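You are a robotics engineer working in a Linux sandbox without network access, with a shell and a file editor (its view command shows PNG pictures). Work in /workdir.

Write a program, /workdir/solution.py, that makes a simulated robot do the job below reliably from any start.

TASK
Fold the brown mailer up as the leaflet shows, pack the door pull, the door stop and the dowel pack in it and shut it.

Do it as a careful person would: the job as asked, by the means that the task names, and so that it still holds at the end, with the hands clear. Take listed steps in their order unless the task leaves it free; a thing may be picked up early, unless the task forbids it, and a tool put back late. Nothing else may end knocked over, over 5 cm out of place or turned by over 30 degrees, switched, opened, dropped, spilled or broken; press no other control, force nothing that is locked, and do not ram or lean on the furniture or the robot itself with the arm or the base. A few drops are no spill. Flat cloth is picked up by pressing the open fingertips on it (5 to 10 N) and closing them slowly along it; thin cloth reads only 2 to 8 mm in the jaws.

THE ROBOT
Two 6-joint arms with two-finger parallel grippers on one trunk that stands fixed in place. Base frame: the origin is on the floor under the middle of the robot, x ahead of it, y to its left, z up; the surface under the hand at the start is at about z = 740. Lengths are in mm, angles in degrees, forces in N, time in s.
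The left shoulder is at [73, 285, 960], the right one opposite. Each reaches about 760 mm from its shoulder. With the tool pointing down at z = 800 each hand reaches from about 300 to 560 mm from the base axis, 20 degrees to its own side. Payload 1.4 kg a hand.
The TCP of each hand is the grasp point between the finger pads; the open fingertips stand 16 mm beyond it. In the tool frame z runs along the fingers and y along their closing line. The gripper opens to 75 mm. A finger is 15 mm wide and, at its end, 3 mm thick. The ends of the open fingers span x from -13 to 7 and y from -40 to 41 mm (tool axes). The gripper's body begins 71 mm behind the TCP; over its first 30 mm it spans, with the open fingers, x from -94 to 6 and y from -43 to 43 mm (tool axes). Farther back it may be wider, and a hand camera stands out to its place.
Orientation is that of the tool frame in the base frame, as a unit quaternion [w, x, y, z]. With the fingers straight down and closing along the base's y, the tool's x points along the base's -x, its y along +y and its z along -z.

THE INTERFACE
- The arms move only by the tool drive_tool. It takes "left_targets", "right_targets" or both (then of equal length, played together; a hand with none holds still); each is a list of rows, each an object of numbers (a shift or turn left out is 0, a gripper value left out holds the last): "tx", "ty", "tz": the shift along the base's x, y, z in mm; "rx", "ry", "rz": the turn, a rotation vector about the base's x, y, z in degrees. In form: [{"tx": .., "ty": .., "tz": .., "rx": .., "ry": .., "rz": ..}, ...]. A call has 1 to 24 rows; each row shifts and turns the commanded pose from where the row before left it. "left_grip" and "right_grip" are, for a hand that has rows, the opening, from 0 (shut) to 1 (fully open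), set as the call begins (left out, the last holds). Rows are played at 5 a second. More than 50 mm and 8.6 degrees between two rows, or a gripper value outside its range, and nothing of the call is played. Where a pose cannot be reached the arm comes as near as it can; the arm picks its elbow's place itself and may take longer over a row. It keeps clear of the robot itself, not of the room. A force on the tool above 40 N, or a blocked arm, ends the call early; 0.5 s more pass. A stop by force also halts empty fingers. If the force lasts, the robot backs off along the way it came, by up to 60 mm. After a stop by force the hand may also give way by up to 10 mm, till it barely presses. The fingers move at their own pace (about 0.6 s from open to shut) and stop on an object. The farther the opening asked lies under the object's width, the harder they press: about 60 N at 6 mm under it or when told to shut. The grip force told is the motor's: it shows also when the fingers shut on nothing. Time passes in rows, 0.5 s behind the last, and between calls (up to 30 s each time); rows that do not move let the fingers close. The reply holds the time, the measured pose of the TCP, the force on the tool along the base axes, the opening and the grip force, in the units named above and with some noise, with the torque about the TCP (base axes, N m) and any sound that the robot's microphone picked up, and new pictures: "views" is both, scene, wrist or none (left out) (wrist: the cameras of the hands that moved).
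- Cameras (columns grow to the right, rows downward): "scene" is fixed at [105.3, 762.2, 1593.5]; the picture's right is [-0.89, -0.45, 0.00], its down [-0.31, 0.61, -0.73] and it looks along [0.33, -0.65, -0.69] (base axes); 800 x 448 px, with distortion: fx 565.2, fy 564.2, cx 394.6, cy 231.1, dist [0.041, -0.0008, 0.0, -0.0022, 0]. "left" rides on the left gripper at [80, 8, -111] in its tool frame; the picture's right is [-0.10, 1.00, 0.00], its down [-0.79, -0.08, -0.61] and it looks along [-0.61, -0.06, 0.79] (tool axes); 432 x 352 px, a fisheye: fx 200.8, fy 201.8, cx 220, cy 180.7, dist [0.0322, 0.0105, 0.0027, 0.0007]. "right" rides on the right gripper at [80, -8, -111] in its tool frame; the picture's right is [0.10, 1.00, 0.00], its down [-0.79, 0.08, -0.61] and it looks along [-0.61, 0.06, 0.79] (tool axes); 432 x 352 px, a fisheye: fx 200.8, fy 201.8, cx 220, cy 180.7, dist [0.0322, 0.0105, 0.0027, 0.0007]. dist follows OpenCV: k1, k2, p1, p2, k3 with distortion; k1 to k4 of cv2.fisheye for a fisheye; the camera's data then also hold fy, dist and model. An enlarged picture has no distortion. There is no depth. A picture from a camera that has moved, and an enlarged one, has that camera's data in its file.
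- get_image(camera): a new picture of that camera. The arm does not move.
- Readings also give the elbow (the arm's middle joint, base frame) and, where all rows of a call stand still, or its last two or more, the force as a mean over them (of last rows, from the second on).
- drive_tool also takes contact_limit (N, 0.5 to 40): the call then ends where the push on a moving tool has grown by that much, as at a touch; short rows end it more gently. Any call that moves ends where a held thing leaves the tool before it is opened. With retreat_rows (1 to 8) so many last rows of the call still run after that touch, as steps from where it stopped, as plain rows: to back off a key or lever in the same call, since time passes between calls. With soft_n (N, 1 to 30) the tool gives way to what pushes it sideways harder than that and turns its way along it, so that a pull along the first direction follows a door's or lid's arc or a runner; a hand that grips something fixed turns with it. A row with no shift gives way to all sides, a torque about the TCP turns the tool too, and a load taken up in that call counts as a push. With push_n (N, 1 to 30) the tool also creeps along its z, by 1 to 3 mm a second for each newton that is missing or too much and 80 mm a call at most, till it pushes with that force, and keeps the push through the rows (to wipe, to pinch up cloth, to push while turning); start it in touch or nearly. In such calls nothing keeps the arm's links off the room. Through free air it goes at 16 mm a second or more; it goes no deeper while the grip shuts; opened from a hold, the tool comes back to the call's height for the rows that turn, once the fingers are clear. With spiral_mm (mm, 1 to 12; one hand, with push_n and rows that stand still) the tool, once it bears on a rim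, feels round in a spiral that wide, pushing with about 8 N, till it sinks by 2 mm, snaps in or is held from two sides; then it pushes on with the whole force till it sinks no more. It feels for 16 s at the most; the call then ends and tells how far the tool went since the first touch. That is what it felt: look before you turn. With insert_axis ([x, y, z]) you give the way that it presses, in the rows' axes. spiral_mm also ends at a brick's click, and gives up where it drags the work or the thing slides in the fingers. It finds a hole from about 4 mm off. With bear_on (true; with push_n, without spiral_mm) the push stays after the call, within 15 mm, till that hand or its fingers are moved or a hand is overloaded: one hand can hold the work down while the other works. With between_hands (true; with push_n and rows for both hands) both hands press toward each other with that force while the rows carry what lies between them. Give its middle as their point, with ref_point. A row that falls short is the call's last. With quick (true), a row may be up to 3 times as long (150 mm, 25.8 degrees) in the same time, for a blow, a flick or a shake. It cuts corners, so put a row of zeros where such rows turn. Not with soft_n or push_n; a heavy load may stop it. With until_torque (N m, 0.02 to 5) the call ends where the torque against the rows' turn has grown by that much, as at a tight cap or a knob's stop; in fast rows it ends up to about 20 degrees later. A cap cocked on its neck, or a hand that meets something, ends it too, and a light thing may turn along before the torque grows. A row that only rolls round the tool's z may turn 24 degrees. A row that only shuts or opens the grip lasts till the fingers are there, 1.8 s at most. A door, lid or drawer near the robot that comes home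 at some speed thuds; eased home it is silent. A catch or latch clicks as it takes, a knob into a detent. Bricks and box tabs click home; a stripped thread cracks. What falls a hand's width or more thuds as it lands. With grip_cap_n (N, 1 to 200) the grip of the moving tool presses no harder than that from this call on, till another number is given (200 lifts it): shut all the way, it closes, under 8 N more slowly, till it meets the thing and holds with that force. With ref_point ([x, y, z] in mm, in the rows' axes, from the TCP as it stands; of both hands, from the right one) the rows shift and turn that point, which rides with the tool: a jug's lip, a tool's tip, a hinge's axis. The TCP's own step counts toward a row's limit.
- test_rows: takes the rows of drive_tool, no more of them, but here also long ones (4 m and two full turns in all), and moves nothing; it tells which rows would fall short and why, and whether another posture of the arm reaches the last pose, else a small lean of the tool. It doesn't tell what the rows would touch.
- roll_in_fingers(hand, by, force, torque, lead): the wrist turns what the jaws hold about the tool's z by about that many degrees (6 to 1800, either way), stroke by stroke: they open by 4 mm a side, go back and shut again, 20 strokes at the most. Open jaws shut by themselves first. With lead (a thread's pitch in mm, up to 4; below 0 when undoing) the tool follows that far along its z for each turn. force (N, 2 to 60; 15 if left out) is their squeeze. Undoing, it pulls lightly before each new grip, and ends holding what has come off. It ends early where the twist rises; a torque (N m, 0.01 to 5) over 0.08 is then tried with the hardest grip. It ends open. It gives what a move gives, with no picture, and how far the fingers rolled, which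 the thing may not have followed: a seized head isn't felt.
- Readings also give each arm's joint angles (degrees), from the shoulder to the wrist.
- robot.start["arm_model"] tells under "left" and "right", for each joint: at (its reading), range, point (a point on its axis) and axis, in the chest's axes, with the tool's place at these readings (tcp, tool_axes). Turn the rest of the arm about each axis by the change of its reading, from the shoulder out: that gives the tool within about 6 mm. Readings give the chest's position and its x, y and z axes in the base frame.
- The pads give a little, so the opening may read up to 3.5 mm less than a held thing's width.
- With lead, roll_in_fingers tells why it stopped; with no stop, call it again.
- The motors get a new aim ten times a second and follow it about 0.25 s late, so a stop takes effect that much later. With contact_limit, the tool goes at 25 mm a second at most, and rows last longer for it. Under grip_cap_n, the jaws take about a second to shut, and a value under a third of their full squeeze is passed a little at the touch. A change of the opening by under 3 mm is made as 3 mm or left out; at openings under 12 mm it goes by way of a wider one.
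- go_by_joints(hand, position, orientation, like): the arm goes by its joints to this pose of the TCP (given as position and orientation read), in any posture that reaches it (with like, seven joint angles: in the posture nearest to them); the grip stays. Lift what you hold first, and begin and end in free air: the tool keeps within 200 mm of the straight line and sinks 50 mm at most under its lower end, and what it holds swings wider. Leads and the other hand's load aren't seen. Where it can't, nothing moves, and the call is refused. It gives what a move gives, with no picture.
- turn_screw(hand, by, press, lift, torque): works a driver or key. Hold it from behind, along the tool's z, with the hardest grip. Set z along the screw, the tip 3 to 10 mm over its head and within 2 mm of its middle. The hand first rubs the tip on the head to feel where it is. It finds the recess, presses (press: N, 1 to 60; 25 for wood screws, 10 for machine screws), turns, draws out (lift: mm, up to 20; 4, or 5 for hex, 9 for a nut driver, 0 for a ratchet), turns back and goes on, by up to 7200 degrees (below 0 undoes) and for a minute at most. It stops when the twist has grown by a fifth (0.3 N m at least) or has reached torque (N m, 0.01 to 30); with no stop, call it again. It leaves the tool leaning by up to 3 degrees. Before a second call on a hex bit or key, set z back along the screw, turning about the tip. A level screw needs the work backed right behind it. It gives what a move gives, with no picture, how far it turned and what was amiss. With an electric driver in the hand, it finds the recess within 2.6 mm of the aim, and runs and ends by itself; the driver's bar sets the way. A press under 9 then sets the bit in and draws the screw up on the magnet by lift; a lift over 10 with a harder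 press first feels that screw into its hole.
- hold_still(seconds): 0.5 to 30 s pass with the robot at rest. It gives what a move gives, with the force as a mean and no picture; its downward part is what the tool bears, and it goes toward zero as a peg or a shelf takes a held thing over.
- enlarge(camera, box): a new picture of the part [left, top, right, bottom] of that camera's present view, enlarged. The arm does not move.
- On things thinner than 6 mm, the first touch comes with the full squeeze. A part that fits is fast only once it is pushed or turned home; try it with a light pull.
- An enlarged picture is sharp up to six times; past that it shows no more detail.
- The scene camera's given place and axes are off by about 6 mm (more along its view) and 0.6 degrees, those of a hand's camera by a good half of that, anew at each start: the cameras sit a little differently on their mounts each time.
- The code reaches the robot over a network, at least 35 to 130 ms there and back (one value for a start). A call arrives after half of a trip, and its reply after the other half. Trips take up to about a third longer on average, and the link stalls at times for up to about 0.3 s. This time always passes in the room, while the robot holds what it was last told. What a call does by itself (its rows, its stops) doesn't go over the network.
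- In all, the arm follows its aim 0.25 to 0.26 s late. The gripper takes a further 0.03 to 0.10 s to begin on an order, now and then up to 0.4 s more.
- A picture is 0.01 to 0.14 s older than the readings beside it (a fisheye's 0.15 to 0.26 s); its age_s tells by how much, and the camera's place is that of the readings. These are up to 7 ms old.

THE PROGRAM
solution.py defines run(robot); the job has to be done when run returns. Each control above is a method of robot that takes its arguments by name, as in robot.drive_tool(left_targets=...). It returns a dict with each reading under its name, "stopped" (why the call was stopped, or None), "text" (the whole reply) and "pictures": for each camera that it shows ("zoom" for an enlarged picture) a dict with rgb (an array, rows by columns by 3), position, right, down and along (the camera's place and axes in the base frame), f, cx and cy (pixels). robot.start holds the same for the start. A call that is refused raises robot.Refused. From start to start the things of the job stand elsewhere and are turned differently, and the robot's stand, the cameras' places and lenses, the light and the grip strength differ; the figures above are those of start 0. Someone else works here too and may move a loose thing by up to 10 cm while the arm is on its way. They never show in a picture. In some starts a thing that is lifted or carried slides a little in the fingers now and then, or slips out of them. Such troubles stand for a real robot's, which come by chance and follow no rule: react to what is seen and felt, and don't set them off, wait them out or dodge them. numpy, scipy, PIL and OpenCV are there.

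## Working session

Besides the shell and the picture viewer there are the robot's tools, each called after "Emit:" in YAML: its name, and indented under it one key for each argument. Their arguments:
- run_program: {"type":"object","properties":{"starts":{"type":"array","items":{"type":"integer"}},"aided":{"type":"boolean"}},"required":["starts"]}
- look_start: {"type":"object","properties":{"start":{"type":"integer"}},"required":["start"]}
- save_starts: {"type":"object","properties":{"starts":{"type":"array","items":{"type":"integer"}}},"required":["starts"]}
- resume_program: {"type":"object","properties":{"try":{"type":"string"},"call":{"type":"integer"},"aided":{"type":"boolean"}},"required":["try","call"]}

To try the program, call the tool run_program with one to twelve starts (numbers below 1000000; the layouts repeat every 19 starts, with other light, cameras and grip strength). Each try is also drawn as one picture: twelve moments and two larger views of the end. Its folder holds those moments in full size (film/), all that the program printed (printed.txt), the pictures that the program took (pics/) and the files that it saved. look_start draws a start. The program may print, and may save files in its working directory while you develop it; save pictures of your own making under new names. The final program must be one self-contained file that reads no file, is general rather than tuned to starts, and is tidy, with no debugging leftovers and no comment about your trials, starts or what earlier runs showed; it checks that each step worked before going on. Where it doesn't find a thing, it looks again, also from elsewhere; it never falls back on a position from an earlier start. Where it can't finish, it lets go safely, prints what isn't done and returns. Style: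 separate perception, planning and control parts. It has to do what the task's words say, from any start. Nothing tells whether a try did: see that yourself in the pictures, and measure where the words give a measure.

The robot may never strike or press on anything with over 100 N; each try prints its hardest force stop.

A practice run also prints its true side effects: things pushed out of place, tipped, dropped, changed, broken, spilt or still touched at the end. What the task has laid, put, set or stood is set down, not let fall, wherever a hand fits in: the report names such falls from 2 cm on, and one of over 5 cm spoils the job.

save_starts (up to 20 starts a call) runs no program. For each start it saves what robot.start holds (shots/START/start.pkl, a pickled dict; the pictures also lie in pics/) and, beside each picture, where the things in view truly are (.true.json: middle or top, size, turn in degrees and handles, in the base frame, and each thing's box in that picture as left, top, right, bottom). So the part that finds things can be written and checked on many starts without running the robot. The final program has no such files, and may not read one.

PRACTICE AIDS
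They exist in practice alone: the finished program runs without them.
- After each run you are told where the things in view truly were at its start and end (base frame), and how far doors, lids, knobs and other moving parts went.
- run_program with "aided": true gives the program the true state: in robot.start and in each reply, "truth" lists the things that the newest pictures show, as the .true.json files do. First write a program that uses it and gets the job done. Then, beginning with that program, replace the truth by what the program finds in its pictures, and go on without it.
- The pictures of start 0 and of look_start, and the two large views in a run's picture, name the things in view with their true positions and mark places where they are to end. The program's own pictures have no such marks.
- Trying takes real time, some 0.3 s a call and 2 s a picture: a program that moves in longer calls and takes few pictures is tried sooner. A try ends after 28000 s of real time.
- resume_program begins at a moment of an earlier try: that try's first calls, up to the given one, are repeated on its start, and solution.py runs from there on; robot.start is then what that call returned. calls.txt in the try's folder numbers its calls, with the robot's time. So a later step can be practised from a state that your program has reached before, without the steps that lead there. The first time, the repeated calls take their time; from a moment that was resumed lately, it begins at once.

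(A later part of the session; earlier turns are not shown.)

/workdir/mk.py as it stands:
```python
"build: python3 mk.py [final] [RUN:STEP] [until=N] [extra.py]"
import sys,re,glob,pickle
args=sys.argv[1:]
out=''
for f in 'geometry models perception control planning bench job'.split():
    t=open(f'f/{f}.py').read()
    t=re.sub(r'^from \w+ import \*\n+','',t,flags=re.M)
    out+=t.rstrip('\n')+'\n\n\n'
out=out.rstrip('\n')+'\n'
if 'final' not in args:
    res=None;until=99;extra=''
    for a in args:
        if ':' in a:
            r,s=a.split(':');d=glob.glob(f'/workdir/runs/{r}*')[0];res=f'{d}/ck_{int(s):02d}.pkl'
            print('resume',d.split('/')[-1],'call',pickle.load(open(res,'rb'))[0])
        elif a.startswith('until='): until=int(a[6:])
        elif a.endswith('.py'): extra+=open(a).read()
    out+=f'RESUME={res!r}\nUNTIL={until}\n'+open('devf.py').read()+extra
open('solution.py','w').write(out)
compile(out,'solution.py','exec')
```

```bash
cd /workdir && cat x4.py x5.py | head -60
```

```text
def _lg(s,*a,**k):
    f=_sys._getframe(2)
    if f.f_code.co_name=='insert_tuck' and f.f_locals.get('i',0)>=18:
        scene('ins');b,F,t=truebox()
        if b:
            R=D.job.right;p,r=R.pose();g=R.gap/2*r[:,1]*np.sign(r[:,1]@b.rot[:,1])
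            say('    A',b.local(p-g),'B',b.local(p+g),'err',(p-R.planned()[0])@b.rot,'K',b.local(b.on('tuck',0,261.4)[0]),'tip',b.local(b.on('tuck',0,328)[0]),'L',b.local(D.job.left.pose()[0]))
    if f.f_code.co_name=='roll_side' and not s.locked and (k.get('still') in(2,7,5) or not k) or f.f_code.co_name=='right_back_wall' and k.get('still')!=1:
        scene(f.f_code.co_name[:4]+str(f.f_lineno))
wrapm(Rig,'go',after=_lg)
def _lg(s,*a,**k):
    f=_sys._getframe(2)
    if f.f_code.co_name=='pry':
        arm=s.right;s.robot.get_image(camera='right')
        b,F,t=truebox();b=b or s.box
        pt=arm.point;arm.use();p,R=arm.pose();arm.point=pt;g=arm.gap/2*R[:,1]*np.sign(R[:,1]@(b.rot[:,1]+UP))
        say('o',b.local(p+g),'i',b.local(p-g),'gap',arm.gap,arm.gripping,' '.join(f'{short(k)}={v:.0f}' for k,v in sorted(F.items()) if abs(v)>1 and k!='front'))
wrapm(Rig,'go',after=_lg)
MAXSET=1
```

```bash
cd /workdir && rm -rf f_111 && cp -r f f_111 && python3 mk.py x4.py && grep -n "MAXSET" solution.py | head -3
```

```text
3126:        if D.setbacks>MAXSET: raise SystemExit
3130:wrapm(Job,'recover',before=_rec);D.setbacks=0;MAXSET=7
```

Emit:
run_program:
  starts: [39,41,42,43,45,46,52,56,57,59,63,70]
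  aided: true

```text
start 39: the program ran to its end; ended at 1326 s after 526 calls; force stops 1, the hardest at 40 N; side effects: none; picture: runs/111_start39/film.png
truly, at the start (base frame, mm): brown mailer middle [341.0, -116.0, 741.0], turned -99.0 degrees; door pull middle [368.0, 265.0, 748.0], turned -38.0 degrees; brown mailer inside top [345.0, -116.0, 743.0], turned -99.0 degrees; door stop middle [454.0, -393.0, 748.0], turned 13.0 degrees; dowel pack middle [397.0, -545.0, 748.0], turned 112.0 degrees; brown mailer left front ear middle [265.0, 32.0, 741.0], turned to -0.0 degrees (shut 90.0, open 0.0); brown mailer right inner wall middle [305.0, -337.0, 741.0], turned to 0.0 degrees (shut 90.0, open 0.0); brown mailer front wall middle [242.0, -100.0, 741.0], turned to 0.0 degrees (shut 90.0, open 0.0); brown mailer left outer wall middle [365.0, 27.0, 741.0], turned to 0.0 degrees (shut 90.0, open 0.0); brown mailer right wall top middle [311.0, -298.0, 741.0], turned to 0.0 degrees (shut 90.0, open 0.0); brown mailer left wall top middle [371.0, 67.0, 741.0], turned to 0.0 degrees (shut 90.0, open 0.0); brown mailer left inner wall middle [378.0, 105.0, 741.0], turned to 0.0 degrees (shut 90.0, open 0.0); brown mailer right outer wall middle [318.0, -259.0, 741.0], turned to -0.0 degrees (shut 90.0, open 0.0); brown mailer right back ear middle [418.0, -264.0, 741.0], turned to 0.0 degrees (shut 90.0, open 0.0); brown mailer left back ear middle [461.0, 0.0, 741.0], turned to 0.0 degrees (shut 90.0, open 0.0); brown mailer back wall middle [441.0, -132.0, 741.0], turned to -0.0 degrees (shut 90.0, open 0.0)
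truly, at the end (base frame, mm): brown mailer middle [521.0, 2.0, 741.0], turned -88.0 degrees; door pull middle [496.0, -2.0, 751.0], turned 90.0 degrees; brown mailer inside top [525.0, 2.0, 743.0], turned -88.0 degrees; door stop middle [525.0, -29.0, 751.0], turned 124.0 degrees; dowel pack middle [551.0, 46.0, 751.0], turned -87.0 degrees; brown mailer left wall top middle [517.0, 107.0, 815.0], turned to 89.7 degrees (shut 90.0, open 0.0); brown mailer left lid wing middle [533.0, 104.0, 864.0], turned to 80.6 degrees (shut 90.0, open 0.0); brown mailer left outer wall middle [517.0, 111.0, 778.0], turned to 89.6 degrees (shut 90.0, open 0.0); brown mailer front wall middle [457.0, 0.0, 778.0], turned to 90.1 degrees (shut 90.0, open 0.0); brown mailer lid middle [562.0, 4.0, 873.0], turned to 19.3 degrees (shut 90.0, open 0.0); brown mailer tuck flap middle [529.0, 3.0, 963.0], turned to -0.3 degrees (shut 90.0, open 0.0); brown mailer back wall middle [584.0, 4.0, 778.0], turned to 91.0 degrees (shut 90.0, open 0.0); brown mailer right wall top middle [525.0, -103.0, 814.0], turned to 90.6 degrees (shut 90.0, open 0.0); brown mailer right lid wing middle [540.0, -99.0, 864.0], turned to 80.5 degrees (shut 90.0, open 0.0); brown mailer right front ear middle [490.0, -104.0, 777.0], turned to 89.6 degrees (shut 90.0, open 0.0); brown mailer right inner wall middle [524.0, -99.0, 778.0], turned to 88.8 degrees (shut 90.0, open 0.0)
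truly, parts that move: brown mailer left front ear turns from 90 (shut) to 0 (open) degrees: -0 at the start, -13.3 to 152.3 on the way, 89.6 at the end; brown mailer right inner wall turns from 90 (shut) to 0 (open) degrees: 0 at the start, 0 to 109.5 on the way, 88.8 at the end; brown mailer front wall turns from 90 (shut) to 0 (open) degrees: 0 at the start, 0 to 141.5 on the way, 90.1 at the end; brown mailer left outer wall turns from 90 (shut) to 0 (open) degrees: 0 at the start, 0 to 90.3 on the way, 89.6 at the end; brown mailer right wall top turns from 90 (shut) to 0 (open) degrees: 0 at the start, 0 to 99 on the way, 90.6 at the end; brown mailer left wall top turns from 90 (shut) to 0 (open) degrees: 0 at the start, 0 to 99.3 on the way, 89.7 at the end; brown mailer left inner wall turns from 90 (shut) to 0 (open) degrees: 0 at the start, 0 to 110.4 on the way, 89.7 at the end; brown mailer right outer wall turns from 90 (shut) to 0 (open) degrees: -0 at the start, -0 to 90.3 on the way, 89.6 at the end

start 41: the program ran to its end; ended at 1443 s after 634 calls; force stops 0; side effects: none; picture: runs/111_start41/film.png
truly, at the start (base frame, mm): brown mailer middle [302.0, -102.0, 741.0], turned -114.0 degrees; door pull middle [272.0, 197.0, 748.0], turned -156.0 degrees; brown mailer inside top [305.0, -104.0, 743.0], turned -114.0 degrees; door stop middle [296.0, -415.0, 748.0], turned 79.0 degrees; dowel pack middle [514.0, -435.0, 748.0], turned -150.0 degrees; brown mailer front wall middle [210.0, -61.0, 741.0], turned to 0.0 degrees (shut 90.0, open 0.0); brown mailer left front ear middle [267.0, 61.0, 741.0], turned to -0.0 degrees (shut 90.0, open 0.0); brown mailer right back ear middle [337.0, -265.0, 741.0],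 turned to 0.0 degrees (shut 90.0, open 0.0); brown mailer right lid wing middle [432.0, -298.0, 741.0], turned to 0.0 degrees (shut 90.0, open 0.0); brown mailer left outer wall middle [361.0, 30.0, 741.0], turned to 0.0 degrees (shut 90.0, open 0.0); brown mailer left wall top middle [378.0, 66.0, 741.0], turned to 0.0 degrees (shut 90.0, open 0.0); brown mailer right inner wall middle [209.0, -306.0, 741.0], turned to 0.0 degrees (shut 90.0, open 0.0); brown mailer right wall top middle [225.0, -270.0, 741.0], turned to 0.0 degrees (shut 90.0, open 0.0); brown mailer right outer wall middle [242.0, -234.0, 741.0], turned to 0.0 degrees (shut 90.0, open 0.0); brown mailer back wall middle [393.0, -144.0, 741.0], turned to -0.0 degrees (shut 90.0, open 0.0); brown mailer left inner wall middle [394.0, 102.0, 741.0], turned to 0.0 degrees (shut 90.0, open 0.0)
truly, at the end (base frame, mm): brown mailer front wall middle [499.0, -223.0, 778.0], turned to 89.3 degrees (shut 90.0, open 0.0); brown mailer tuck flap middle [501.0, -221.0, 777.0], turned to 88.6 degrees (shut 90.0, open 0.0); brown mailer lid middle [551.0, -184.0, 812.0], turned to 91.1 degrees (shut 90.0, open 0.0); brown mailer right wall top middle [614.0, -268.0, 814.0], turned to 90.7 degrees (shut 90.0, open 0.0)
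truly, parts that move: brown mailer front wall turns from 90 (shut) to 0 (open) degrees: 0 at the start, 0 to 141.6 on the way, 89.3 at the end; brown mailer left front ear turns from 90 (shut) to 0 (open) degrees: -0 at the start, -13.6 to 153.3 on the way, 89.6 at the end; brown mailer right back ear turns from 90 (shut) to 0 (open) degrees: 0 at the start, -47.1 to 152 on the way, 89.6 at the end; brown mailer right lid wing turns from 90 (shut) to 0 (open) degrees: 0 at the start, -0.6 to 95.8 on the way, 89.2 at the end; brown mailer left outer wall turns from 90 (shut) to 0 (open) degrees: 0 at the start, 0 to 90.3 on the way, 89.6 at the end; brown mailer left wall top turns from 90 (shut) to 0 (open) degrees: 0 at the start, 0 to 99.2 on the way, 90.1 at the end; brown mailer right inner wall turns from 90 (shut) to 0 (open) degrees: 0 at the start, 0 to 109.5 on the way, 88.7 at the end; brown mailer right wall top turns from 90 (shut) to 0 (open) degrees: 0 at the start, 0 to 98.8 on the way, 90.7 at the end
The mailer is folded, packed and shut.

start 42: the program ran to its end; ended at 1242 s after 537 calls; force stops 0; side effects: none; picture: runs/111_start42/film.png
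truly, at the start (base frame, mm): brown mailer middle [429.0, -159.0, 741.0], turned -87.0 degrees; door pull middle [433.0, 338.0, 748.0], turned 47.0 degrees; brown mailer inside top [433.0, -159.0, 743.0], turned -87.0 degrees; door stop middle [463.0, -490.0, 748.0], turned 169.0 degrees; dowel pack middle [606.0, -395.0, 748.0], turned 123.0 degrees; brown mailer left front ear middle [323.0, -31.0, 741.0], turned to -0.0 degrees (shut 90.0, open 0.0); brown mailer left wall top middle [419.0, 25.0, 741.0], turned to 0.0 degrees (shut 90.0, open 0.0); brown mailer left inner wall middle [417.0, 64.0, 741.0], turned to 0.0 degrees (shut 90.0, open 0.0); brown mailer left outer wall middle [421.0, -15.0, 741.0], turned to 0.0 degrees (shut 90.0, open 0.0); brown mailer right front ear middle [337.0, -298.0, 741.0], turned to -0.0 degrees (shut 90.0, open 0.0); brown mailer front wall middle [329.0, -165.0, 741.0], turned to 0.0 degrees (shut 90.0, open 0.0); brown mailer right wall top middle [439.0, -344.0, 741.0], turned to 0.0 degrees (shut 90.0, open 0.0); brown mailer right outer wall middle [437.0, -304.0, 741.0], turned to -0.0 degrees (shut 90.0, open 0.0); brown mailer right inner wall middle [441.0, -383.0, 741.0], turned to 0.0 degrees (shut 90.0, open 0.0); brown mailer left back ear middle [521.0, -20.0, 741.0], turned to 0.0 degrees (shut 90.0, open 0.0); brown mailer right back ear middle [536.0, -288.0, 741.0], turned to 0.0 degrees (shut 90.0, open 0.0)
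truly, at the end (base frame, mm): brown mailer front wall middle [522.0, -212.0, 778.0], turned to 89.3 degrees (shut 90.0, open 0.0); brown mailer tuck flap middle [525.0, -210.0, 777.0], turned to 88.6 degrees (shut 90.0, open 0.0)
truly, parts that move: brown mailer left front ear turns from 90 (shut) to 0 (open) degrees: -0 at the start, -8.4 to 148 on the way, 89.6 at the end; brown mailer left wall top turns from 90 (shut) to 0 (open) degrees: 0 at the start, -0.1 to 99.1 on the way, 89.3 at the end; brown mailer left inner wall turns from 90 (shut) to 0 (open) degrees: 0 at the start, 0 to 109.6 on the way, 90.1 at the end; brown mailer left outer wall turns from 90 (shut) to 0 (open) degrees: 0 at the start, 0 to 90.3 on the way, 89.6 at the end; brown mailer right front ear turns from 90 (shut) to 0 (open) degrees: -0 at the start, -8.4 to 150.4 on the way, 89.6 at the end; brown mailer front wall turns from 90 (shut) to 0 (open) degrees: 0 at the start, 0 to 139.1 on the way, 89.3 at the end; brown mailer right wall top turns from 90 (shut) to 0 (open) degrees: 0 at the start, 0 to 99.1 on the way, 90.1 at the end; brown mailer right outer wall turns from 90 (shut) to 0 (open) degrees: -0 at the start, -0 to 90.3 on the way, 89.6 at the end
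The mailer is folded, packed and shut.

start 43: the program ran to its end; ended at 1400 s after 618 calls; force stops 0; side effects: none; picture: runs/111_start43/film.png
truly, at the start (base frame, mm): brown mailer middle [364.0, -145.0, 741.0], turned -98.0 degrees; door pull middle [560.0, 146.0, 748.0], turned 99.0 degrees; brown mailer inside top [368.0, -146.0, 743.0], turned -98.0 degrees; door stop middle [473.0, -375.0, 748.0], turned 4.0 degrees; dowel pack middle [422.0, -574.0, 748.0], turned -48.0 degrees; brown mailer left front ear middle [283.0, 0.0, 741.0], turned to -0.0 degrees (shut 90.0, open 0.0); brown mailer right front ear middle [248.0, -265.0, 741.0], turned to -0.0 degrees (shut 90.0, open 0.0); brown mailer right wall top middle [339.0, -329.0, 741.0], turned to 0.0 degrees (shut 90.0, open 0.0); brown mailer right outer wall middle [345.0, -289.0, 741.0], turned to -0.0 degrees (shut 90.0, open 0.0); brown mailer right inner wall middle [334.0, -368.0, 741.0], turned to 0.0 degrees (shut 90.0, open 0.0); brown mailer front wall middle [264.0, -132.0, 741.0], turned to 0.0 degrees (shut 90.0, open 0.0); brown mailer left outer wall middle [383.0, -2.0, 741.0], turned to 0.0 degrees (shut 90.0, open 0.0); brown mailer left wall top middle [388.0, 38.0, 741.0], turned to 0.0 degrees (shut 90.0, open 0.0); brown mailer left inner wall middle [393.0, 77.0, 741.0], turned to 0.0 degrees (shut 90.0, open 0.0); brown mailer right back ear middle [444.0, -291.0, 741.0], turned to 0.0 degrees (shut 90.0, open 0.0); brown mailer left back ear middle [479.0, -26.0, 741.0], turned to 0.0 degrees (shut 90.0, open 0.0)
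truly, at the end (base frame, mm): brown mailer front wall middle [485.0, -213.0, 778.0], turned to 89.3 degrees (shut 90.0, open 0.0); brown mailer tuck flap middle [487.0, -212.0, 777.0], turned to 88.6 degrees (shut 90.0, open 0.0); brown mailer right wall top middle [600.0, -258.0, 815.0], turned to 89.2 degrees (shut 90.0, open 0.0); brown mailer lid middle [536.0, -174.0, 812.0], turned to 91.1 degrees (shut 90.0, open 0.0); brown mailer right inner wall middle [597.0, -255.0, 779.0], turned to 90.3 degrees (shut 90.0, open 0.0); brown mailer right outer wall middle [602.0, -260.0, 778.0], turned to 89.6 degrees (shut 90.0, open 0.0)
truly, parts that move: brown mailer left front ear turns from 90 (shut) to 0 (open) degrees: -0 at the start, -13.4 to 153.7 on the way, 89.6 at the end; brown mailer right front ear turns from 90 (shut) to 0 (open) degrees: -0 at the start, -13.4 to 152.9 on the way, 89.6 at the end; brown mailer right wall top turns from 90 (shut) to 0 (open) degrees: 0 at the start, -0.3 to 98 on the way, 89.2 at the end; brown mailer right outer wall turns from 90 (shut) to 0 (open) degrees: -0 at the start, -0 to 90.3 on the way, 89.6 at the end; brown mailer right inner wall turns from 90 (shut) to 0 (open) degrees: 0 at the start, 0 to 110.7 on the way, 90.3 at the end; brown mailer front wall turns from 90 (shut) to 0 (open) degrees: 0 at the start, 0 to 141.5 on the way, 89.3 at the end; brown mailer left outer wall turns from 90 (shut) to 0 (open) degrees: 0 at the start, 0 to 90.3 on the way, 89.6 at the end; brown mailer left wall top turns from 90 (shut) to 0 (open) degrees: 0 at the start, 0 to 99.1 on the way, 88.5 at the end
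The mailer is folded, packed and shut.

start 45: the program ran to its end; ended at 1196 s after 522 calls; force stops 0; side effects: none; picture: runs/111_start45/film.png
truly, at the start (base frame, mm): brown mailer middle [377.0, 8.0, 741.0], turned -99.0 degrees; door pull middle [326.0, 421.0, 748.0], turned 169.0 degrees; brown mailer inside top [381.0, 7.0, 743.0], turned -99.0 degrees; door stop middle [426.0, -435.0, 748.0], turned 173.0 degrees; dowel pack middle [592.0, -265.0, 748.0], turned -109.0 degrees; brown mailer left front ear middle [301.0, 156.0, 741.0], turned to -0.0 degrees (shut 90.0, open 0.0); brown mailer front wall middle [278.0, 25.0, 741.0], turned to 0.0 degrees (shut 90.0, open 0.0); brown mailer left outer wall middle [401.0, 151.0, 741.0], turned to 0.0 degrees (shut 90.0, open 0.0); brown mailer left wall top middle [407.0, 190.0, 741.0], turned to 0.0 degrees (shut 90.0, open 0.0); brown mailer left inner wall middle [414.0, 229.0, 741.0], turned to 0.0 degrees (shut 90.0, open 0.0); brown mailer left back ear middle [497.0, 124.0, 741.0], turned to 0.0 degrees (shut 90.0, open 0.0); brown mailer back wall middle [476.0, -8.0, 741.0], turned to -0.0 degrees (shut 90.0, open 0.0); brown mailer right wall top middle [346.0, -174.0, 741.0], turned to 0.0 degrees (shut 90.0, open 0.0); brown mailer right front ear middle [257.0, -108.0, 741.0], turned to -0.0 degrees (shut 90.0, open 0.0); brown mailer right outer wall middle [353.0, -135.0, 741.0], turned to 0.0 degrees (shut 90.0, open 0.0); brown mailer right inner wall middle [340.0, -213.0, 741.0], turned to 0.0 degrees (shut 90.0, open 0.0)
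truly, at the end (base frame, mm): brown mailer front wall middle [501.0, -223.0, 778.0], turned to 89.3 degrees (shut 90.0, open 0.0); brown mailer tuck flap middle [503.0, -221.0, 777.0], turned to 88.6 degrees (shut 90.0, open 0.0)
truly, parts that move: brown mailer left front ear turns from 90 (shut) to 0 (open) degrees: -0 at the start, -11.8 to 153 on the way, 89.6 at the end; brown mailer front wall turns from 90 (shut) to 0 (open) degrees: 0 at the start, 0 to 140.8 on the way, 89.3 at the end; brown mailer left outer wall turns from 90 (shut) to 0 (open) degrees: 0 at the start, 0 to 90.3 on the way, 89.6 at the end; brown mailer left wall top turns from 90 (shut) to 0 (open) degrees: 0 at the start, 0 to 99.2 on the way, 89.9 at the end; brown mailer left inner wall turns from 90 (shut) to 0 (open) degrees: 0 at the start, 0 to 109.9 on the way, 89.6 at the end; brown mailer left back ear turns from 90 (shut) to 0 (open) degrees: 0 at the start, -45.7 to 152.7 on the way, 89.6 at the end; brown mailer back wall turns from 90 (shut) to 0 (open) degrees: -0 at the start, -0 to 151.4 on the way, 91 at the end; brown mailer right wall top turns from 90 (shut) to 0 (open) degrees: 0 at the start, 0 to 99 on the way, 89.9 at the end
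The mailer is folded, packed and shut.

start 46: the program ran to its end; ended at 1578 s after 690 calls; force stops 1, the hardest at 48 N; side effects: none; picture: runs/111_start46/film.png
truly, at the start (base frame, mm): brown mailer middle [431.0, 74.0, 741.0], turned -135.0 degrees; door pull middle [417.0, 365.0, 748.0], turned 145.0 degrees; brown mailer inside top [434.0, 71.0, 743.0], turned -135.0 degrees; door stop middle [280.0, -244.0, 748.0], turned -73.0 degrees; dowel pack middle [407.0, -245.0, 748.0], turned 86.0 degrees; brown mailer front wall middle [360.0, 145.0, 741.0], turned to 0.0 degrees (shut 90.0, open 0.0); brown mailer right inner wall middle [273.0, -85.0, 741.0], turned to 0.0 degrees (shut 90.0, open 0.0); brown mailer right wall top middle [301.0, -57.0, 741.0], turned to 0.0 degrees (shut 90.0, open 0.0); brown mailer right front ear middle [266.0, 49.0, 741.0], turned to -0.0 degrees (shut 90.0, open 0.0); brown mailer right back ear middle [407.0, -91.0, 741.0], turned to 0.0 degrees (shut 90.0, open 0.0); brown mailer right outer wall middle [329.0, -29.0, 741.0], turned to 0.0 degrees (shut 90.0, open 0.0); brown mailer left front ear middle [455.0, 239.0, 741.0], turned to -0.0 degrees (shut 90.0, open 0.0); brown mailer right lid wing middle [485.0, -155.0, 741.0], turned to 0.0 degrees (shut 90.0, open 0.0); brown mailer left outer wall middle [533.0, 177.0, 741.0], turned to 0.0 degrees (shut 90.0, open 0.0); brown mailer back wall middle [502.0, 3.0, 741.0], turned to -0.0 degrees (shut 90.0, open 0.0); brown mailer left wall top middle [561.0, 205.0, 741.0], turned to 0.0 degrees (shut 90.0, open 0.0)
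truly, at the end (base frame, mm): brown mailer front wall middle [543.0, -210.0, 778.0], turned to 89.3 degrees (shut 90.0, open 0.0)
truly, parts that move: brown mailer front wall turns from 90 (shut) to 0 (open) degrees: 0 at the start, 0 to 140.6 on the way, 89.3 at the end; brown mailer right inner wall turns from 90 (shut) to 0 (open) degrees: 0 at the start, 0 to 107.9 on the way, 90 at the end; brown mailer right wall top turns from 90 (shut) to 0 (open) degrees: 0 at the start, 0 to 99 on the way, 89.5 at the end; brown mailer right front ear turns from 90 (shut) to 0 (open) degrees: -0 at the start, -11.4 to 149.8 on the way, 89.6 at the end; brown mailer right back ear turns from 90 (shut) to 0 (open) degrees: 0 at the start, -28.9 to 154.1 on the way, 89.6 at the end; brown mailer right outer wall turns from 90 (shut) to 0 (open) degrees: 0 at the start, 0 to 90.3 on the way, 89.6 at the end; brown mailer left front ear turns from 90 (shut) to 0 (open) degrees: -0 at the start, -11.4 to 153.1 on the way, 89.6 at the end; brown mailer right lid wing turns from 90 (shut) to 0 (open) degrees: 0 at the start, 0 to 96.4 on the way, 89.2 at the end
The mailer is folded, packed and shut.

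start 52: the program ran to its end; ended at 1266 s after 558 calls; force stops 0; side effects: none; picture: runs/111_start52/film.png
truly, at the start (base frame, mm): brown mailer middle [486.0, 38.0, 741.0], turned 22.0 degrees; door pull middle [609.0, 319.0, 748.0], turned 114.0 degrees; brown mailer inside top [484.0, 42.0, 743.0], turned 22.0 degrees; door stop middle [299.0, -277.0, 748.0], turned -76.0 degrees; dowel pack middle [483.0, -398.0, 748.0], turned -133.0 degrees; brown mailer left back ear middle [325.0, 81.0, 741.0], turned to 0.0 degrees (shut 90.0, open 0.0); brown mailer left lid wing middle [296.0, 178.0, 741.0], turned to 0.0 degrees (shut 90.0, open 0.0); brown mailer left outer wall middle [351.0, -15.0, 741.0], turned to 0.0 degrees (shut 90.0, open 0.0); brown mailer back wall middle [449.0, 132.0, 741.0], turned to -0.0 degrees (shut 90.0, open 0.0); brown mailer left wall top middle [314.0, -30.0, 741.0], turned to 0.0 degrees (shut 90.0, open 0.0); brown mailer lid middle [412.0, 224.0, 741.0], turned to -0.0 degrees (shut 90.0, open 0.0); brown mailer left inner wall middle [278.0, -45.0, 741.0], turned to 0.0 degrees (shut 90.0, open 0.0); brown mailer left front ear middle [398.0, -103.0, 741.0], turned to -0.0 degrees (shut 90.0, open 0.0); brown mailer tuck flap middle [377.0, 312.0, 741.0], turned to -0.0 degrees (shut 90.0, open 0.0); brown mailer right lid wing middle [528.0, 270.0, 741.0], turned to 0.0 degrees (shut 90.0, open 0.0); brown mailer right back ear middle [574.0, 180.0, 741.0], turned to 0.0 degrees (shut 90.0, open 0.0)
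truly, at the end (base frame, mm): brown mailer front wall middle [521.0, -206.0, 778.0], turned to 89.3 degrees (shut 90.0, open 0.0); brown mailer tuck flap middle [524.0, -204.0, 777.0], turned to 88.6 degrees (shut 90.0, open 0.0); brown mailer right wall top middle [633.0, -258.0, 815.0], turned to 90.1 degrees (shut 90.0, open 0.0)
truly, parts that move: brown mailer left back ear turns from 90 (shut) to 0 (open) degrees: 0 at the start, -45.6 to 148.5 on the way, 89.6 at the end; brown mailer left lid wing turns from 90 (shut) to 0 (open) degrees: 0 at the start, -8.9 to 94.8 on the way, 89.2 at the end; brown mailer left outer wall turns from 90 (shut) to 0 (open) degrees: 0 at the start, 0 to 90.3 on the way, 89.6 at the end; brown mailer back wall turns from 90 (shut) to 0 (open) degrees: -0 at the start, -0.8 to 151.5 on the way, 91 at the end; brown mailer left wall top turns from 90 (shut) to 0 (open) degrees: 0 at the start, 0 to 99.2 on the way, 89.3 at the end; brown mailer lid turns from 90 (shut) to 0 (open) degrees: -0 at the start, -14.6 to 91.1 on the way, 91.1 at the end; brown mailer left inner wall turns from 90 (shut) to 0 (open) degrees: 0 at the start, 0 to 110.5 on the way, 90.2 at the end; brown mailer left front ear turns from 90 (shut) to 0 (open) degrees: -0 at the start, -11.2 to 148.9 on the way, 89.6 at the end
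The mailer is folded, packed and shut.

start 56: the program ran to its end; ended at 1281 s after 542 calls; force stops 0; side effects: none; picture: runs/111_start56/film.png
truly, at the start (base frame, mm): brown mailer middle [420.0, 149.0, 741.0], turned -72.0 degrees; door pull middle [609.0, 454.0, 748.0], turned -103.0 degrees; brown mailer inside top [423.0, 150.0, 743.0], turned -72.0 degrees; door stop middle [536.0, -220.0, 748.0], turned -23.0 degrees; dowel pack middle [681.0, -219.0, 748.0], turned -35.0 degrees; brown mailer left front ear middle [284.0, 245.0, 741.0], turned to -0.0 degrees (shut 90.0, open 0.0); brown mailer left outer wall middle [375.0, 287.0, 741.0], turned to 0.0 degrees (shut 90.0, open 0.0); brown mailer front wall middle [324.0, 118.0, 741.0], turned to 0.0 degrees (shut 90.0, open 0.0); brown mailer left wall top middle [363.0, 325.0, 741.0], turned to 0.0 degrees (shut 90.0, open 0.0); brown mailer left inner wall middle [350.0, 362.0, 741.0], turned to 0.0 degrees (shut 90.0, open 0.0); brown mailer left back ear middle [473.0, 307.0, 741.0], turned to 0.0 degrees (shut 90.0, open 0.0); brown mailer back wall middle [515.0, 180.0, 741.0], turned to -0.0 degrees (shut 90.0, open 0.0); brown mailer right front ear middle [367.0, -9.0, 741.0], turned to -0.0 degrees (shut 90.0, open 0.0); brown mailer right outer wall middle [464.0, 11.0, 741.0], turned to 0.0 degrees (shut 90.0, open 0.0); brown mailer left lid wing middle [571.0, 329.0, 741.0], turned to 0.0 degrees (shut 90.0, open 0.0); brown mailer right back ear middle [555.0, 52.0, 741.0], turned to 0.0 degrees (shut 90.0, open 0.0)
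truly, at the end (base frame, mm): brown mailer front wall middle [521.0, -217.0, 778.0], turned to 89.3 degrees (shut 90.0, open 0.0); brown mailer tuck flap middle [524.0, -216.0, 777.0], turned to 88.6 degrees (shut 90.0, open 0.0)
truly, parts that move: brown mailer left front ear turns from 90 (shut) to 0 (open) degrees: -0 at the start, -10.2 to 148.7 on the way, 89.6 at the end; brown mailer left outer wall turns from 90 (shut) to 0 (open) degrees: 0 at the start, 0 to 90.3 on the way, 89.6 at the end; brown mailer front wall turns from 90 (shut) to 0 (open) degrees: 0 at the start, 0 to 140 on the way, 89.3 at the end; brown mailer left wall top turns from 90 (shut) to 0 (open) degrees: 0 at the start, 0 to 99 on the way, 89.8 at the end; brown mailer left inner wall turns from 90 (shut) to 0 (open) degrees: 0 at the start, 0 to 110.5 on the way, 89.6 at the end; brown mailer left back ear turns from 90 (shut) to 0 (open) degrees: 0 at the start, -38.4 to 154.7 on the way, 89.6 at the end; brown mailer back wall turns from 90 (shut) to 0 (open) degrees: -0 at the start, -0.1 to 149.6 on the way, 91 at the end; brown mailer right front ear turns from 90 (shut) to 0 (open) degrees: -0 at the start, -10.2 to 151.5 on the way, 89.6 at the end
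The mailer is folded, packed and shut.

start 57: the program ran to its end; ended at 1362 s after 568 calls; force stops 0; side effects: none; picture: runs/111_start57/film.png
truly, at the start (base frame, mm): brown mailer middle [299.0, -92.0, 741.0], turned -79.0 degrees; door pull middle [461.0, 186.0, 748.0], turned -121.0 degrees; brown mailer inside top [303.0, -91.0, 743.0], turned -79.0 degrees; door stop middle [433.0, -444.0, 748.0], turned -87.0 degrees; dowel pack middle [536.0, -273.0, 748.0], turned 114.0 degrees; brown mailer right inner wall middle [344.0, -311.0, 741.0], turned to 0.0 degrees (shut 90.0, open 0.0); brown mailer right wall top middle [336.0, -273.0, 741.0], turned to 0.0 degrees (shut 90.0, open 0.0); brown mailer left outer wall middle [271.0, 51.0, 741.0], turned to 0.0 degrees (shut 90.0, open 0.0); brown mailer left wall top middle [263.0, 90.0, 741.0], turned to 0.0 degrees (shut 90.0, open 0.0); brown mailer right outer wall middle [328.0, -234.0, 741.0], turned to -0.0 degrees (shut 90.0, open 0.0); brown mailer left front ear middle [176.0, 20.0, 741.0], turned to -0.0 degrees (shut 90.0, open 0.0); brown mailer left inner wall middle [255.0, 128.0, 741.0], turned to 0.0 degrees (shut 90.0, open 0.0); brown mailer right front ear middle [229.0, -242.0, 741.0], turned to -0.0 degrees (shut 90.0, open 0.0); brown mailer left back ear middle [370.0, 59.0, 741.0], turned to 0.0 degrees (shut 90.0, open 0.0); brown mailer front wall middle [201.0, -111.0, 741.0], turned to 0.0 degrees (shut 90.0, open 0.0); brown mailer right back ear middle [423.0, -203.0, 741.0], turned to 0.0 degrees (shut 90.0, open 0.0)
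truly, at the end (base frame, mm): brown mailer middle [448.0, 60.0, 741.0], turned -86.0 degrees; door pull middle [422.0, 60.0, 751.0], turned 95.0 degrees; brown mailer inside top [452.0, 60.0, 743.0], turned -86.0 degrees; door stop middle [457.0, 80.0, 751.0], turned -98.0 degrees; dowel pack middle [480.0, 18.0, 751.0], turned -86.0 degrees; brown mailer right lid wing middle [530.0, -60.0, 877.0], turned to 0.1 degrees (shut 90.0, open 0.0); brown mailer left lid wing middle [514.0, 189.0, 877.0], turned to -0.8 degrees (shut 90.0, open 0.0); brown mailer left wall top middle [442.0, 165.0, 814.0], turned to 91.3 degrees (shut 90.0, open 0.0); brown mailer right wall top middle [455.0, -45.0, 815.0], turned to 87.8 degrees (shut 90.0, open 0.0); brown mailer left outer wall middle [441.0, 168.0, 778.0], turned to 89.6 degrees (shut 90.0, open 0.0); brown mailer tuck flap middle [534.0, 66.0, 971.0], turned to -0.1 degrees (shut 90.0, open 0.0); brown mailer left inner wall middle [442.0, 161.0, 778.0], turned to 88.2 degrees (shut 90.0, open 0.0); brown mailer right back ear middle [491.0, -43.0, 777.0], turned to 89.6 degrees (shut 90.0, open 0.0); brown mailer lid middle [521.0, 65.0, 876.0], turned to -6.8 degrees (shut 90.0, open 0.0); brown mailer right outer wall middle [456.0, -48.0, 778.0], turned to 89.6 degrees (shut 90.0, open 0.0); brown mailer right inner wall middle [455.0, -41.0, 779.0], turned to 91.7 degrees (shut 90.0, open 0.0)
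truly, parts that move: brown mailer right inner wall turns from 90 (shut) to 0 (open) degrees: 0 at the start, 0 to 110.7 on the way, 91.7 at the end; brown mailer right wall top turns from 90 (shut) to 0 (open) degrees: 0 at the start, 0 to 98.9 on the way, 87.8 at the end; brown mailer left outer wall turns from 90 (shut) to 0 (open) degrees: 0 at the start, 0 to 90.3 on the way, 89.6 at the end; brown mailer left wall top turns from 90 (shut) to 0 (open) degrees: 0 at the start, 0 to 99.2 on the way, 91.3 at the end; brown mailer right outer wall turns from 90 (shut) to 0 (open) degrees: -0 at the start, -0 to 90.3 on the way, 89.6 at the end; brown mailer left front ear turns from 90 (shut) to 0 (open) degrees: -0 at the start, -14.4 to 152.4 on the way, 89.6 at the end; brown mailer left inner wall turns from 90 (shut) to 0 (open) degrees: 0 at the start, 0 to 106.7 on the way, 88.2 at the end; brown mailer right front ear turns from 90 (shut) to 0 (open) degrees: -0 at the start, -14.4 to 153.5 on the way, 89.6 at the end

start 59: the program ran to its end; ended at 1706 s after 730 calls; force stops 0; side effects: none; picture: runs/111_start59/film.png
truly, at the start (base frame, mm): brown mailer middle [381.0, -34.0, 741.0], turned 21.0 degrees; door pull middle [468.0, 334.0, 748.0], turned 106.0 degrees; brown mailer inside top [380.0, -30.0, 743.0], turned 21.0 degrees; door stop middle [218.0, -373.0, 748.0], turned -53.0 degrees; dowel pack middle [570.0, -373.0, 748.0], turned -101.0 degrees; brown mailer back wall middle [344.0, 60.0, 741.0], turned to -0.0 degrees (shut 90.0, open 0.0); brown mailer left front ear middle [293.0, -175.0, 741.0], turned to -0.0 degrees (shut 90.0, open 0.0); brown mailer lid middle [308.0, 152.0, 741.0], turned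 to -0.0 degrees (shut 90.0, open 0.0); brown mailer left back ear middle [220.0, 9.0, 741.0], turned to 0.0 degrees (shut 90.0, open 0.0); brown mailer left lid wing middle [192.0, 107.0, 741.0], turned to 0.0 degrees (shut 90.0, open 0.0); brown mailer front wall middle [418.0, -128.0, 741.0], turned to 0.0 degrees (shut 90.0, open 0.0); brown mailer right back ear middle [470.0, 107.0, 741.0], turned to 0.0 degrees (shut 90.0, open 0.0); brown mailer right lid wing middle [424.0, 197.0, 741.0], turned to 0.0 degrees (shut 90.0, open 0.0); brown mailer left outer wall middle [246.0, -87.0, 741.0], turned to 0.0 degrees (shut 90.0, open 0.0); brown mailer left wall top middle [209.0, -102.0, 741.0], turned to 0.0 degrees (shut 90.0, open 0.0); brown mailer tuck flap middle [274.0, 240.0, 741.0], turned to -0.0 degrees (shut 90.0, open 0.0)
truly, at the end (base frame, mm): brown mailer middle [436.0, 25.0, 741.0], turned -80.0 degrees; door pull middle [417.0, 25.0, 751.0], turned 100.0 degrees; brown mailer inside top [440.0, 26.0, 743.0], turned -80.0 degrees; door stop middle [218.0, -373.0, 748.0], turned -53.0 degrees; dowel pack middle [483.0, -486.0, 748.0], turned 155.0 degrees; brown mailer left lid wing middle [479.0, 160.0, 877.0], turned to -1.2 degrees (shut 90.0, open 0.0); brown mailer left wall top middle [417.0, 129.0, 815.0], turned to 89.2 degrees (shut 90.0, open 0.0); leaflet middle [646.0, 440.0, 873.0], turned -102.0 degrees; brown mailer left outer wall middle [417.0, 132.0, 778.0], turned to 89.6 degrees (shut 90.0, open 0.0)
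truly, parts that move: brown mailer back wall turns from 90 (shut) to 0 (open) degrees: -0 at the start, -0.1 to 150.2 on the way, 89.6 at the end; brown mailer left front ear turns from 90 (shut) to 0 (open) degrees: -0 at the start, -10.3 to 155.6 on the way, 89.6 at the end; brown mailer lid turns from 90 (shut) to 0 (open) degrees: -0 at the start, -10.9 to 3.2 on the way, -0.2 at the end; brown mailer left back ear turns from 90 (shut) to 0 (open) degrees: 0 at the start, -40.8 to 141.8 on the way, 89.6 at the end; brown mailer left lid wing turns from 90 (shut) to 0 (open) degrees: 0 at the start, -7.9 to 0 on the way, -1.2 at the end; brown mailer front wall turns from 90 (shut) to 0 (open) degrees: 0 at the start, 0 to 140.1 on the way, 89.9 at the end; brown mailer right back ear turns from 90 (shut) to 0 (open) degrees: 0 at the start, -40.8 to 152.6 on the way, 89.6 at the end; brown mailer right lid wing turns from 90 (shut) to 0 (open) degrees: 0 at the start, 0 to 1.3 on the way, 1.2 at the end
Stopped, because the fingers missed the door stop. Not done: pack the door stop; pack the dowel pack; shut the lid.

start 63: the program ran to its end; ended at 1375 s after 613 calls; force stops 0; side effects: none; picture: runs/111_start63/film.png
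truly, at the start (base frame, mm): brown mailer middle [382.0, -18.0, 741.0], turned -46.0 degrees; door pull middle [469.0, 416.0, 748.0], turned -95.0 degrees; brown mailer inside top [385.0, -15.0, 743.0], turned -46.0 degrees; door stop middle [324.0, -284.0, 748.0], turned -139.0 degrees; dowel pack middle [658.0, -227.0, 748.0], turned 120.0 degrees; brown mailer front wall middle [310.0, -88.0, 741.0], turned to 0.0 degrees (shut 90.0, open 0.0); brown mailer left outer wall middle [281.0, 86.0, 741.0], turned to 0.0 degrees (shut 90.0, open 0.0); brown mailer left wall top middle [253.0, 115.0, 741.0], turned to 0.0 degrees (shut 90.0, open 0.0); brown mailer left back ear middle [359.0, 147.0, 741.0], turned to 0.0 degrees (shut 90.0, open 0.0); brown mailer left inner wall middle [225.0, 143.0, 741.0], turned to 0.0 degrees (shut 90.0, open 0.0); brown mailer right front ear middle [405.0, -183.0, 741.0], turned to -0.0 degrees (shut 90.0, open 0.0); brown mailer left front ear middle [218.0, 9.0, 741.0], turned to -0.0 degrees (shut 90.0, open 0.0); brown mailer back wall middle [454.0, 53.0, 741.0], turned to -0.0 degrees (shut 90.0, open 0.0); brown mailer left lid wing middle [438.0, 211.0, 741.0], turned to 0.0 degrees (shut 90.0, open 0.0); brown mailer right outer wall middle [483.0, -121.0, 741.0], turned to 0.0 degrees (shut 90.0, open 0.0); brown mailer right wall top middle [511.0, -150.0, 741.0], turned to 0.0 degrees (shut 90.0, open 0.0)
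truly, at the end (base frame, mm): brown mailer front wall middle [509.0, -198.0, 778.0], turned to 89.3 degrees (shut 90.0, open 0.0); brown mailer tuck flap middle [512.0, -197.0, 777.0], turned to 88.6 degrees (shut 90.0, open 0.0)
truly, parts that move: brown mailer front wall turns from 90 (shut) to 0 (open) degrees: 0 at the start, 0 to 141.6 on the way, 89.3 at the end; brown mailer left outer wall turns from 90 (shut) to 0 (open) degrees: 0 at the start, 0 to 90.3 on the way, 89.6 at the end; brown mailer left wall top turns from 90 (shut) to 0 (open) degrees: 0 at the start, 0 to 98.9 on the way, 90.6 at the end; brown mailer left back ear turns from 90 (shut) to 0 (open) degrees: 0 at the start, -46.5 to 148.7 on the way, 89.6 at the end; brown mailer left inner wall turns from 90 (shut) to 0 (open) degrees: 0 at the start, 0 to 110.4 on the way, 88.9 at the end; brown mailer right front ear turns from 90 (shut) to 0 (open) degrees: -0 at the start, -13.6 to 155 on the way, 89.6 at the end; brown mailer left front ear turns from 90 (shut) to 0 (open) degrees: -0 at the start, -13.6 to 154.1 on the way, 89.6 at the end; brown mailer back wall turns from 90 (shut) to 0 (open) degrees: -0 at the start, -0.2 to 151.7 on the way, 91 at the end
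The mailer is folded, packed and shut.

start 70: the program ran to its end; ended at 1157 s after 488 calls; force stops 0; side effects: none; picture: runs/111_start70/film.png
truly, at the start (base frame, mm): brown mailer middle [391.0, -43.0, 741.0], turned -131.0 degrees; door pull middle [493.0, 400.0, 748.0], turned -93.0 degrees; brown mailer inside top [394.0, -46.0, 743.0], turned -131.0 degrees; door stop middle [296.0, -409.0, 748.0], turned -58.0 degrees; dowel pack middle [652.0, -384.0, 748.0], turned -60.0 degrees; brown mailer right back ear middle [377.0, -209.0, 741.0], turned to 0.0 degrees (shut 90.0, open 0.0); brown mailer right wall top middle [268.0, -182.0, 741.0], turned to 0.0 degrees (shut 90.0, open 0.0); brown mailer right inner wall middle [242.0, -211.0, 741.0], turned to 0.0 degrees (shut 90.0, open 0.0); brown mailer right outer wall middle [295.0, -152.0, 741.0], turned to 0.0 degrees (shut 90.0, open 0.0); brown mailer front wall middle [315.0, 23.0, 741.0], turned to 0.0 degrees (shut 90.0, open 0.0); brown mailer right lid wing middle [458.0, -268.0, 741.0], turned to 0.0 degrees (shut 90.0, open 0.0); brown mailer right front ear middle [228.0, -78.0, 741.0], turned to -0.0 degrees (shut 90.0, open 0.0); brown mailer left front ear middle [405.0, 123.0, 741.0], turned to -0.0 degrees (shut 90.0, open 0.0); brown mailer back wall middle [466.0, -109.0, 741.0], turned to -0.0 degrees (shut 90.0, open 0.0); brown mailer lid middle [540.0, -175.0, 741.0], turned to -0.0 degrees (shut 90.0, open 0.0); brown mailer left outer wall middle [486.0, 66.0, 741.0], turned to 0.0 degrees (shut 90.0, open 0.0)
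truly, at the end (base frame, mm): brown mailer front wall middle [515.0, -215.0, 778.0], turned to 89.3 degrees (shut 90.0, open 0.0); brown mailer tuck flap middle [518.0, -214.0, 777.0], turned to 88.6 degrees (shut 90.0, open 0.0)
truly, parts that move: brown mailer right back ear turns from 90 (shut) to 0 (open) degrees: 0 at the start, -40.3 to 146.9 on the way, 89.6 at the end; brown mailer right wall top turns from 90 (shut) to 0 (open) degrees: 0 at the start, 0 to 99.1 on the way, 89.7 at the end; brown mailer right inner wall turns from 90 (shut) to 0 (open) degrees: 0 at the start, 0 to 109.8 on the way, 89.7 at the end; brown mailer right outer wall turns from 90 (shut) to 0 (open) degrees: 0 at the start, 0 to 90.3 on the way, 89.6 at the end; brown mailer front wall turns from 90 (shut) to 0 (open) degrees: 0 at the start, 0 to 139.5 on the way, 89.3 at the end; brown mailer right lid wing turns from 90 (shut) to 0 (open) degrees: 0 at the start, -0.1 to 96.5 on the way, 89.2 at the end; brown mailer right front ear turns from 90 (shut) to 0 (open) degrees: -0 at the start, -9.2 to 149.6 on the way, 89.6 at the end; brown mailer left front ear turns from 90 (shut) to 0 (open) degrees: -0 at the start, -9.2 to 149.4 on the way, 89.6 at the end
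The mailer is folded, packed and shut.
```

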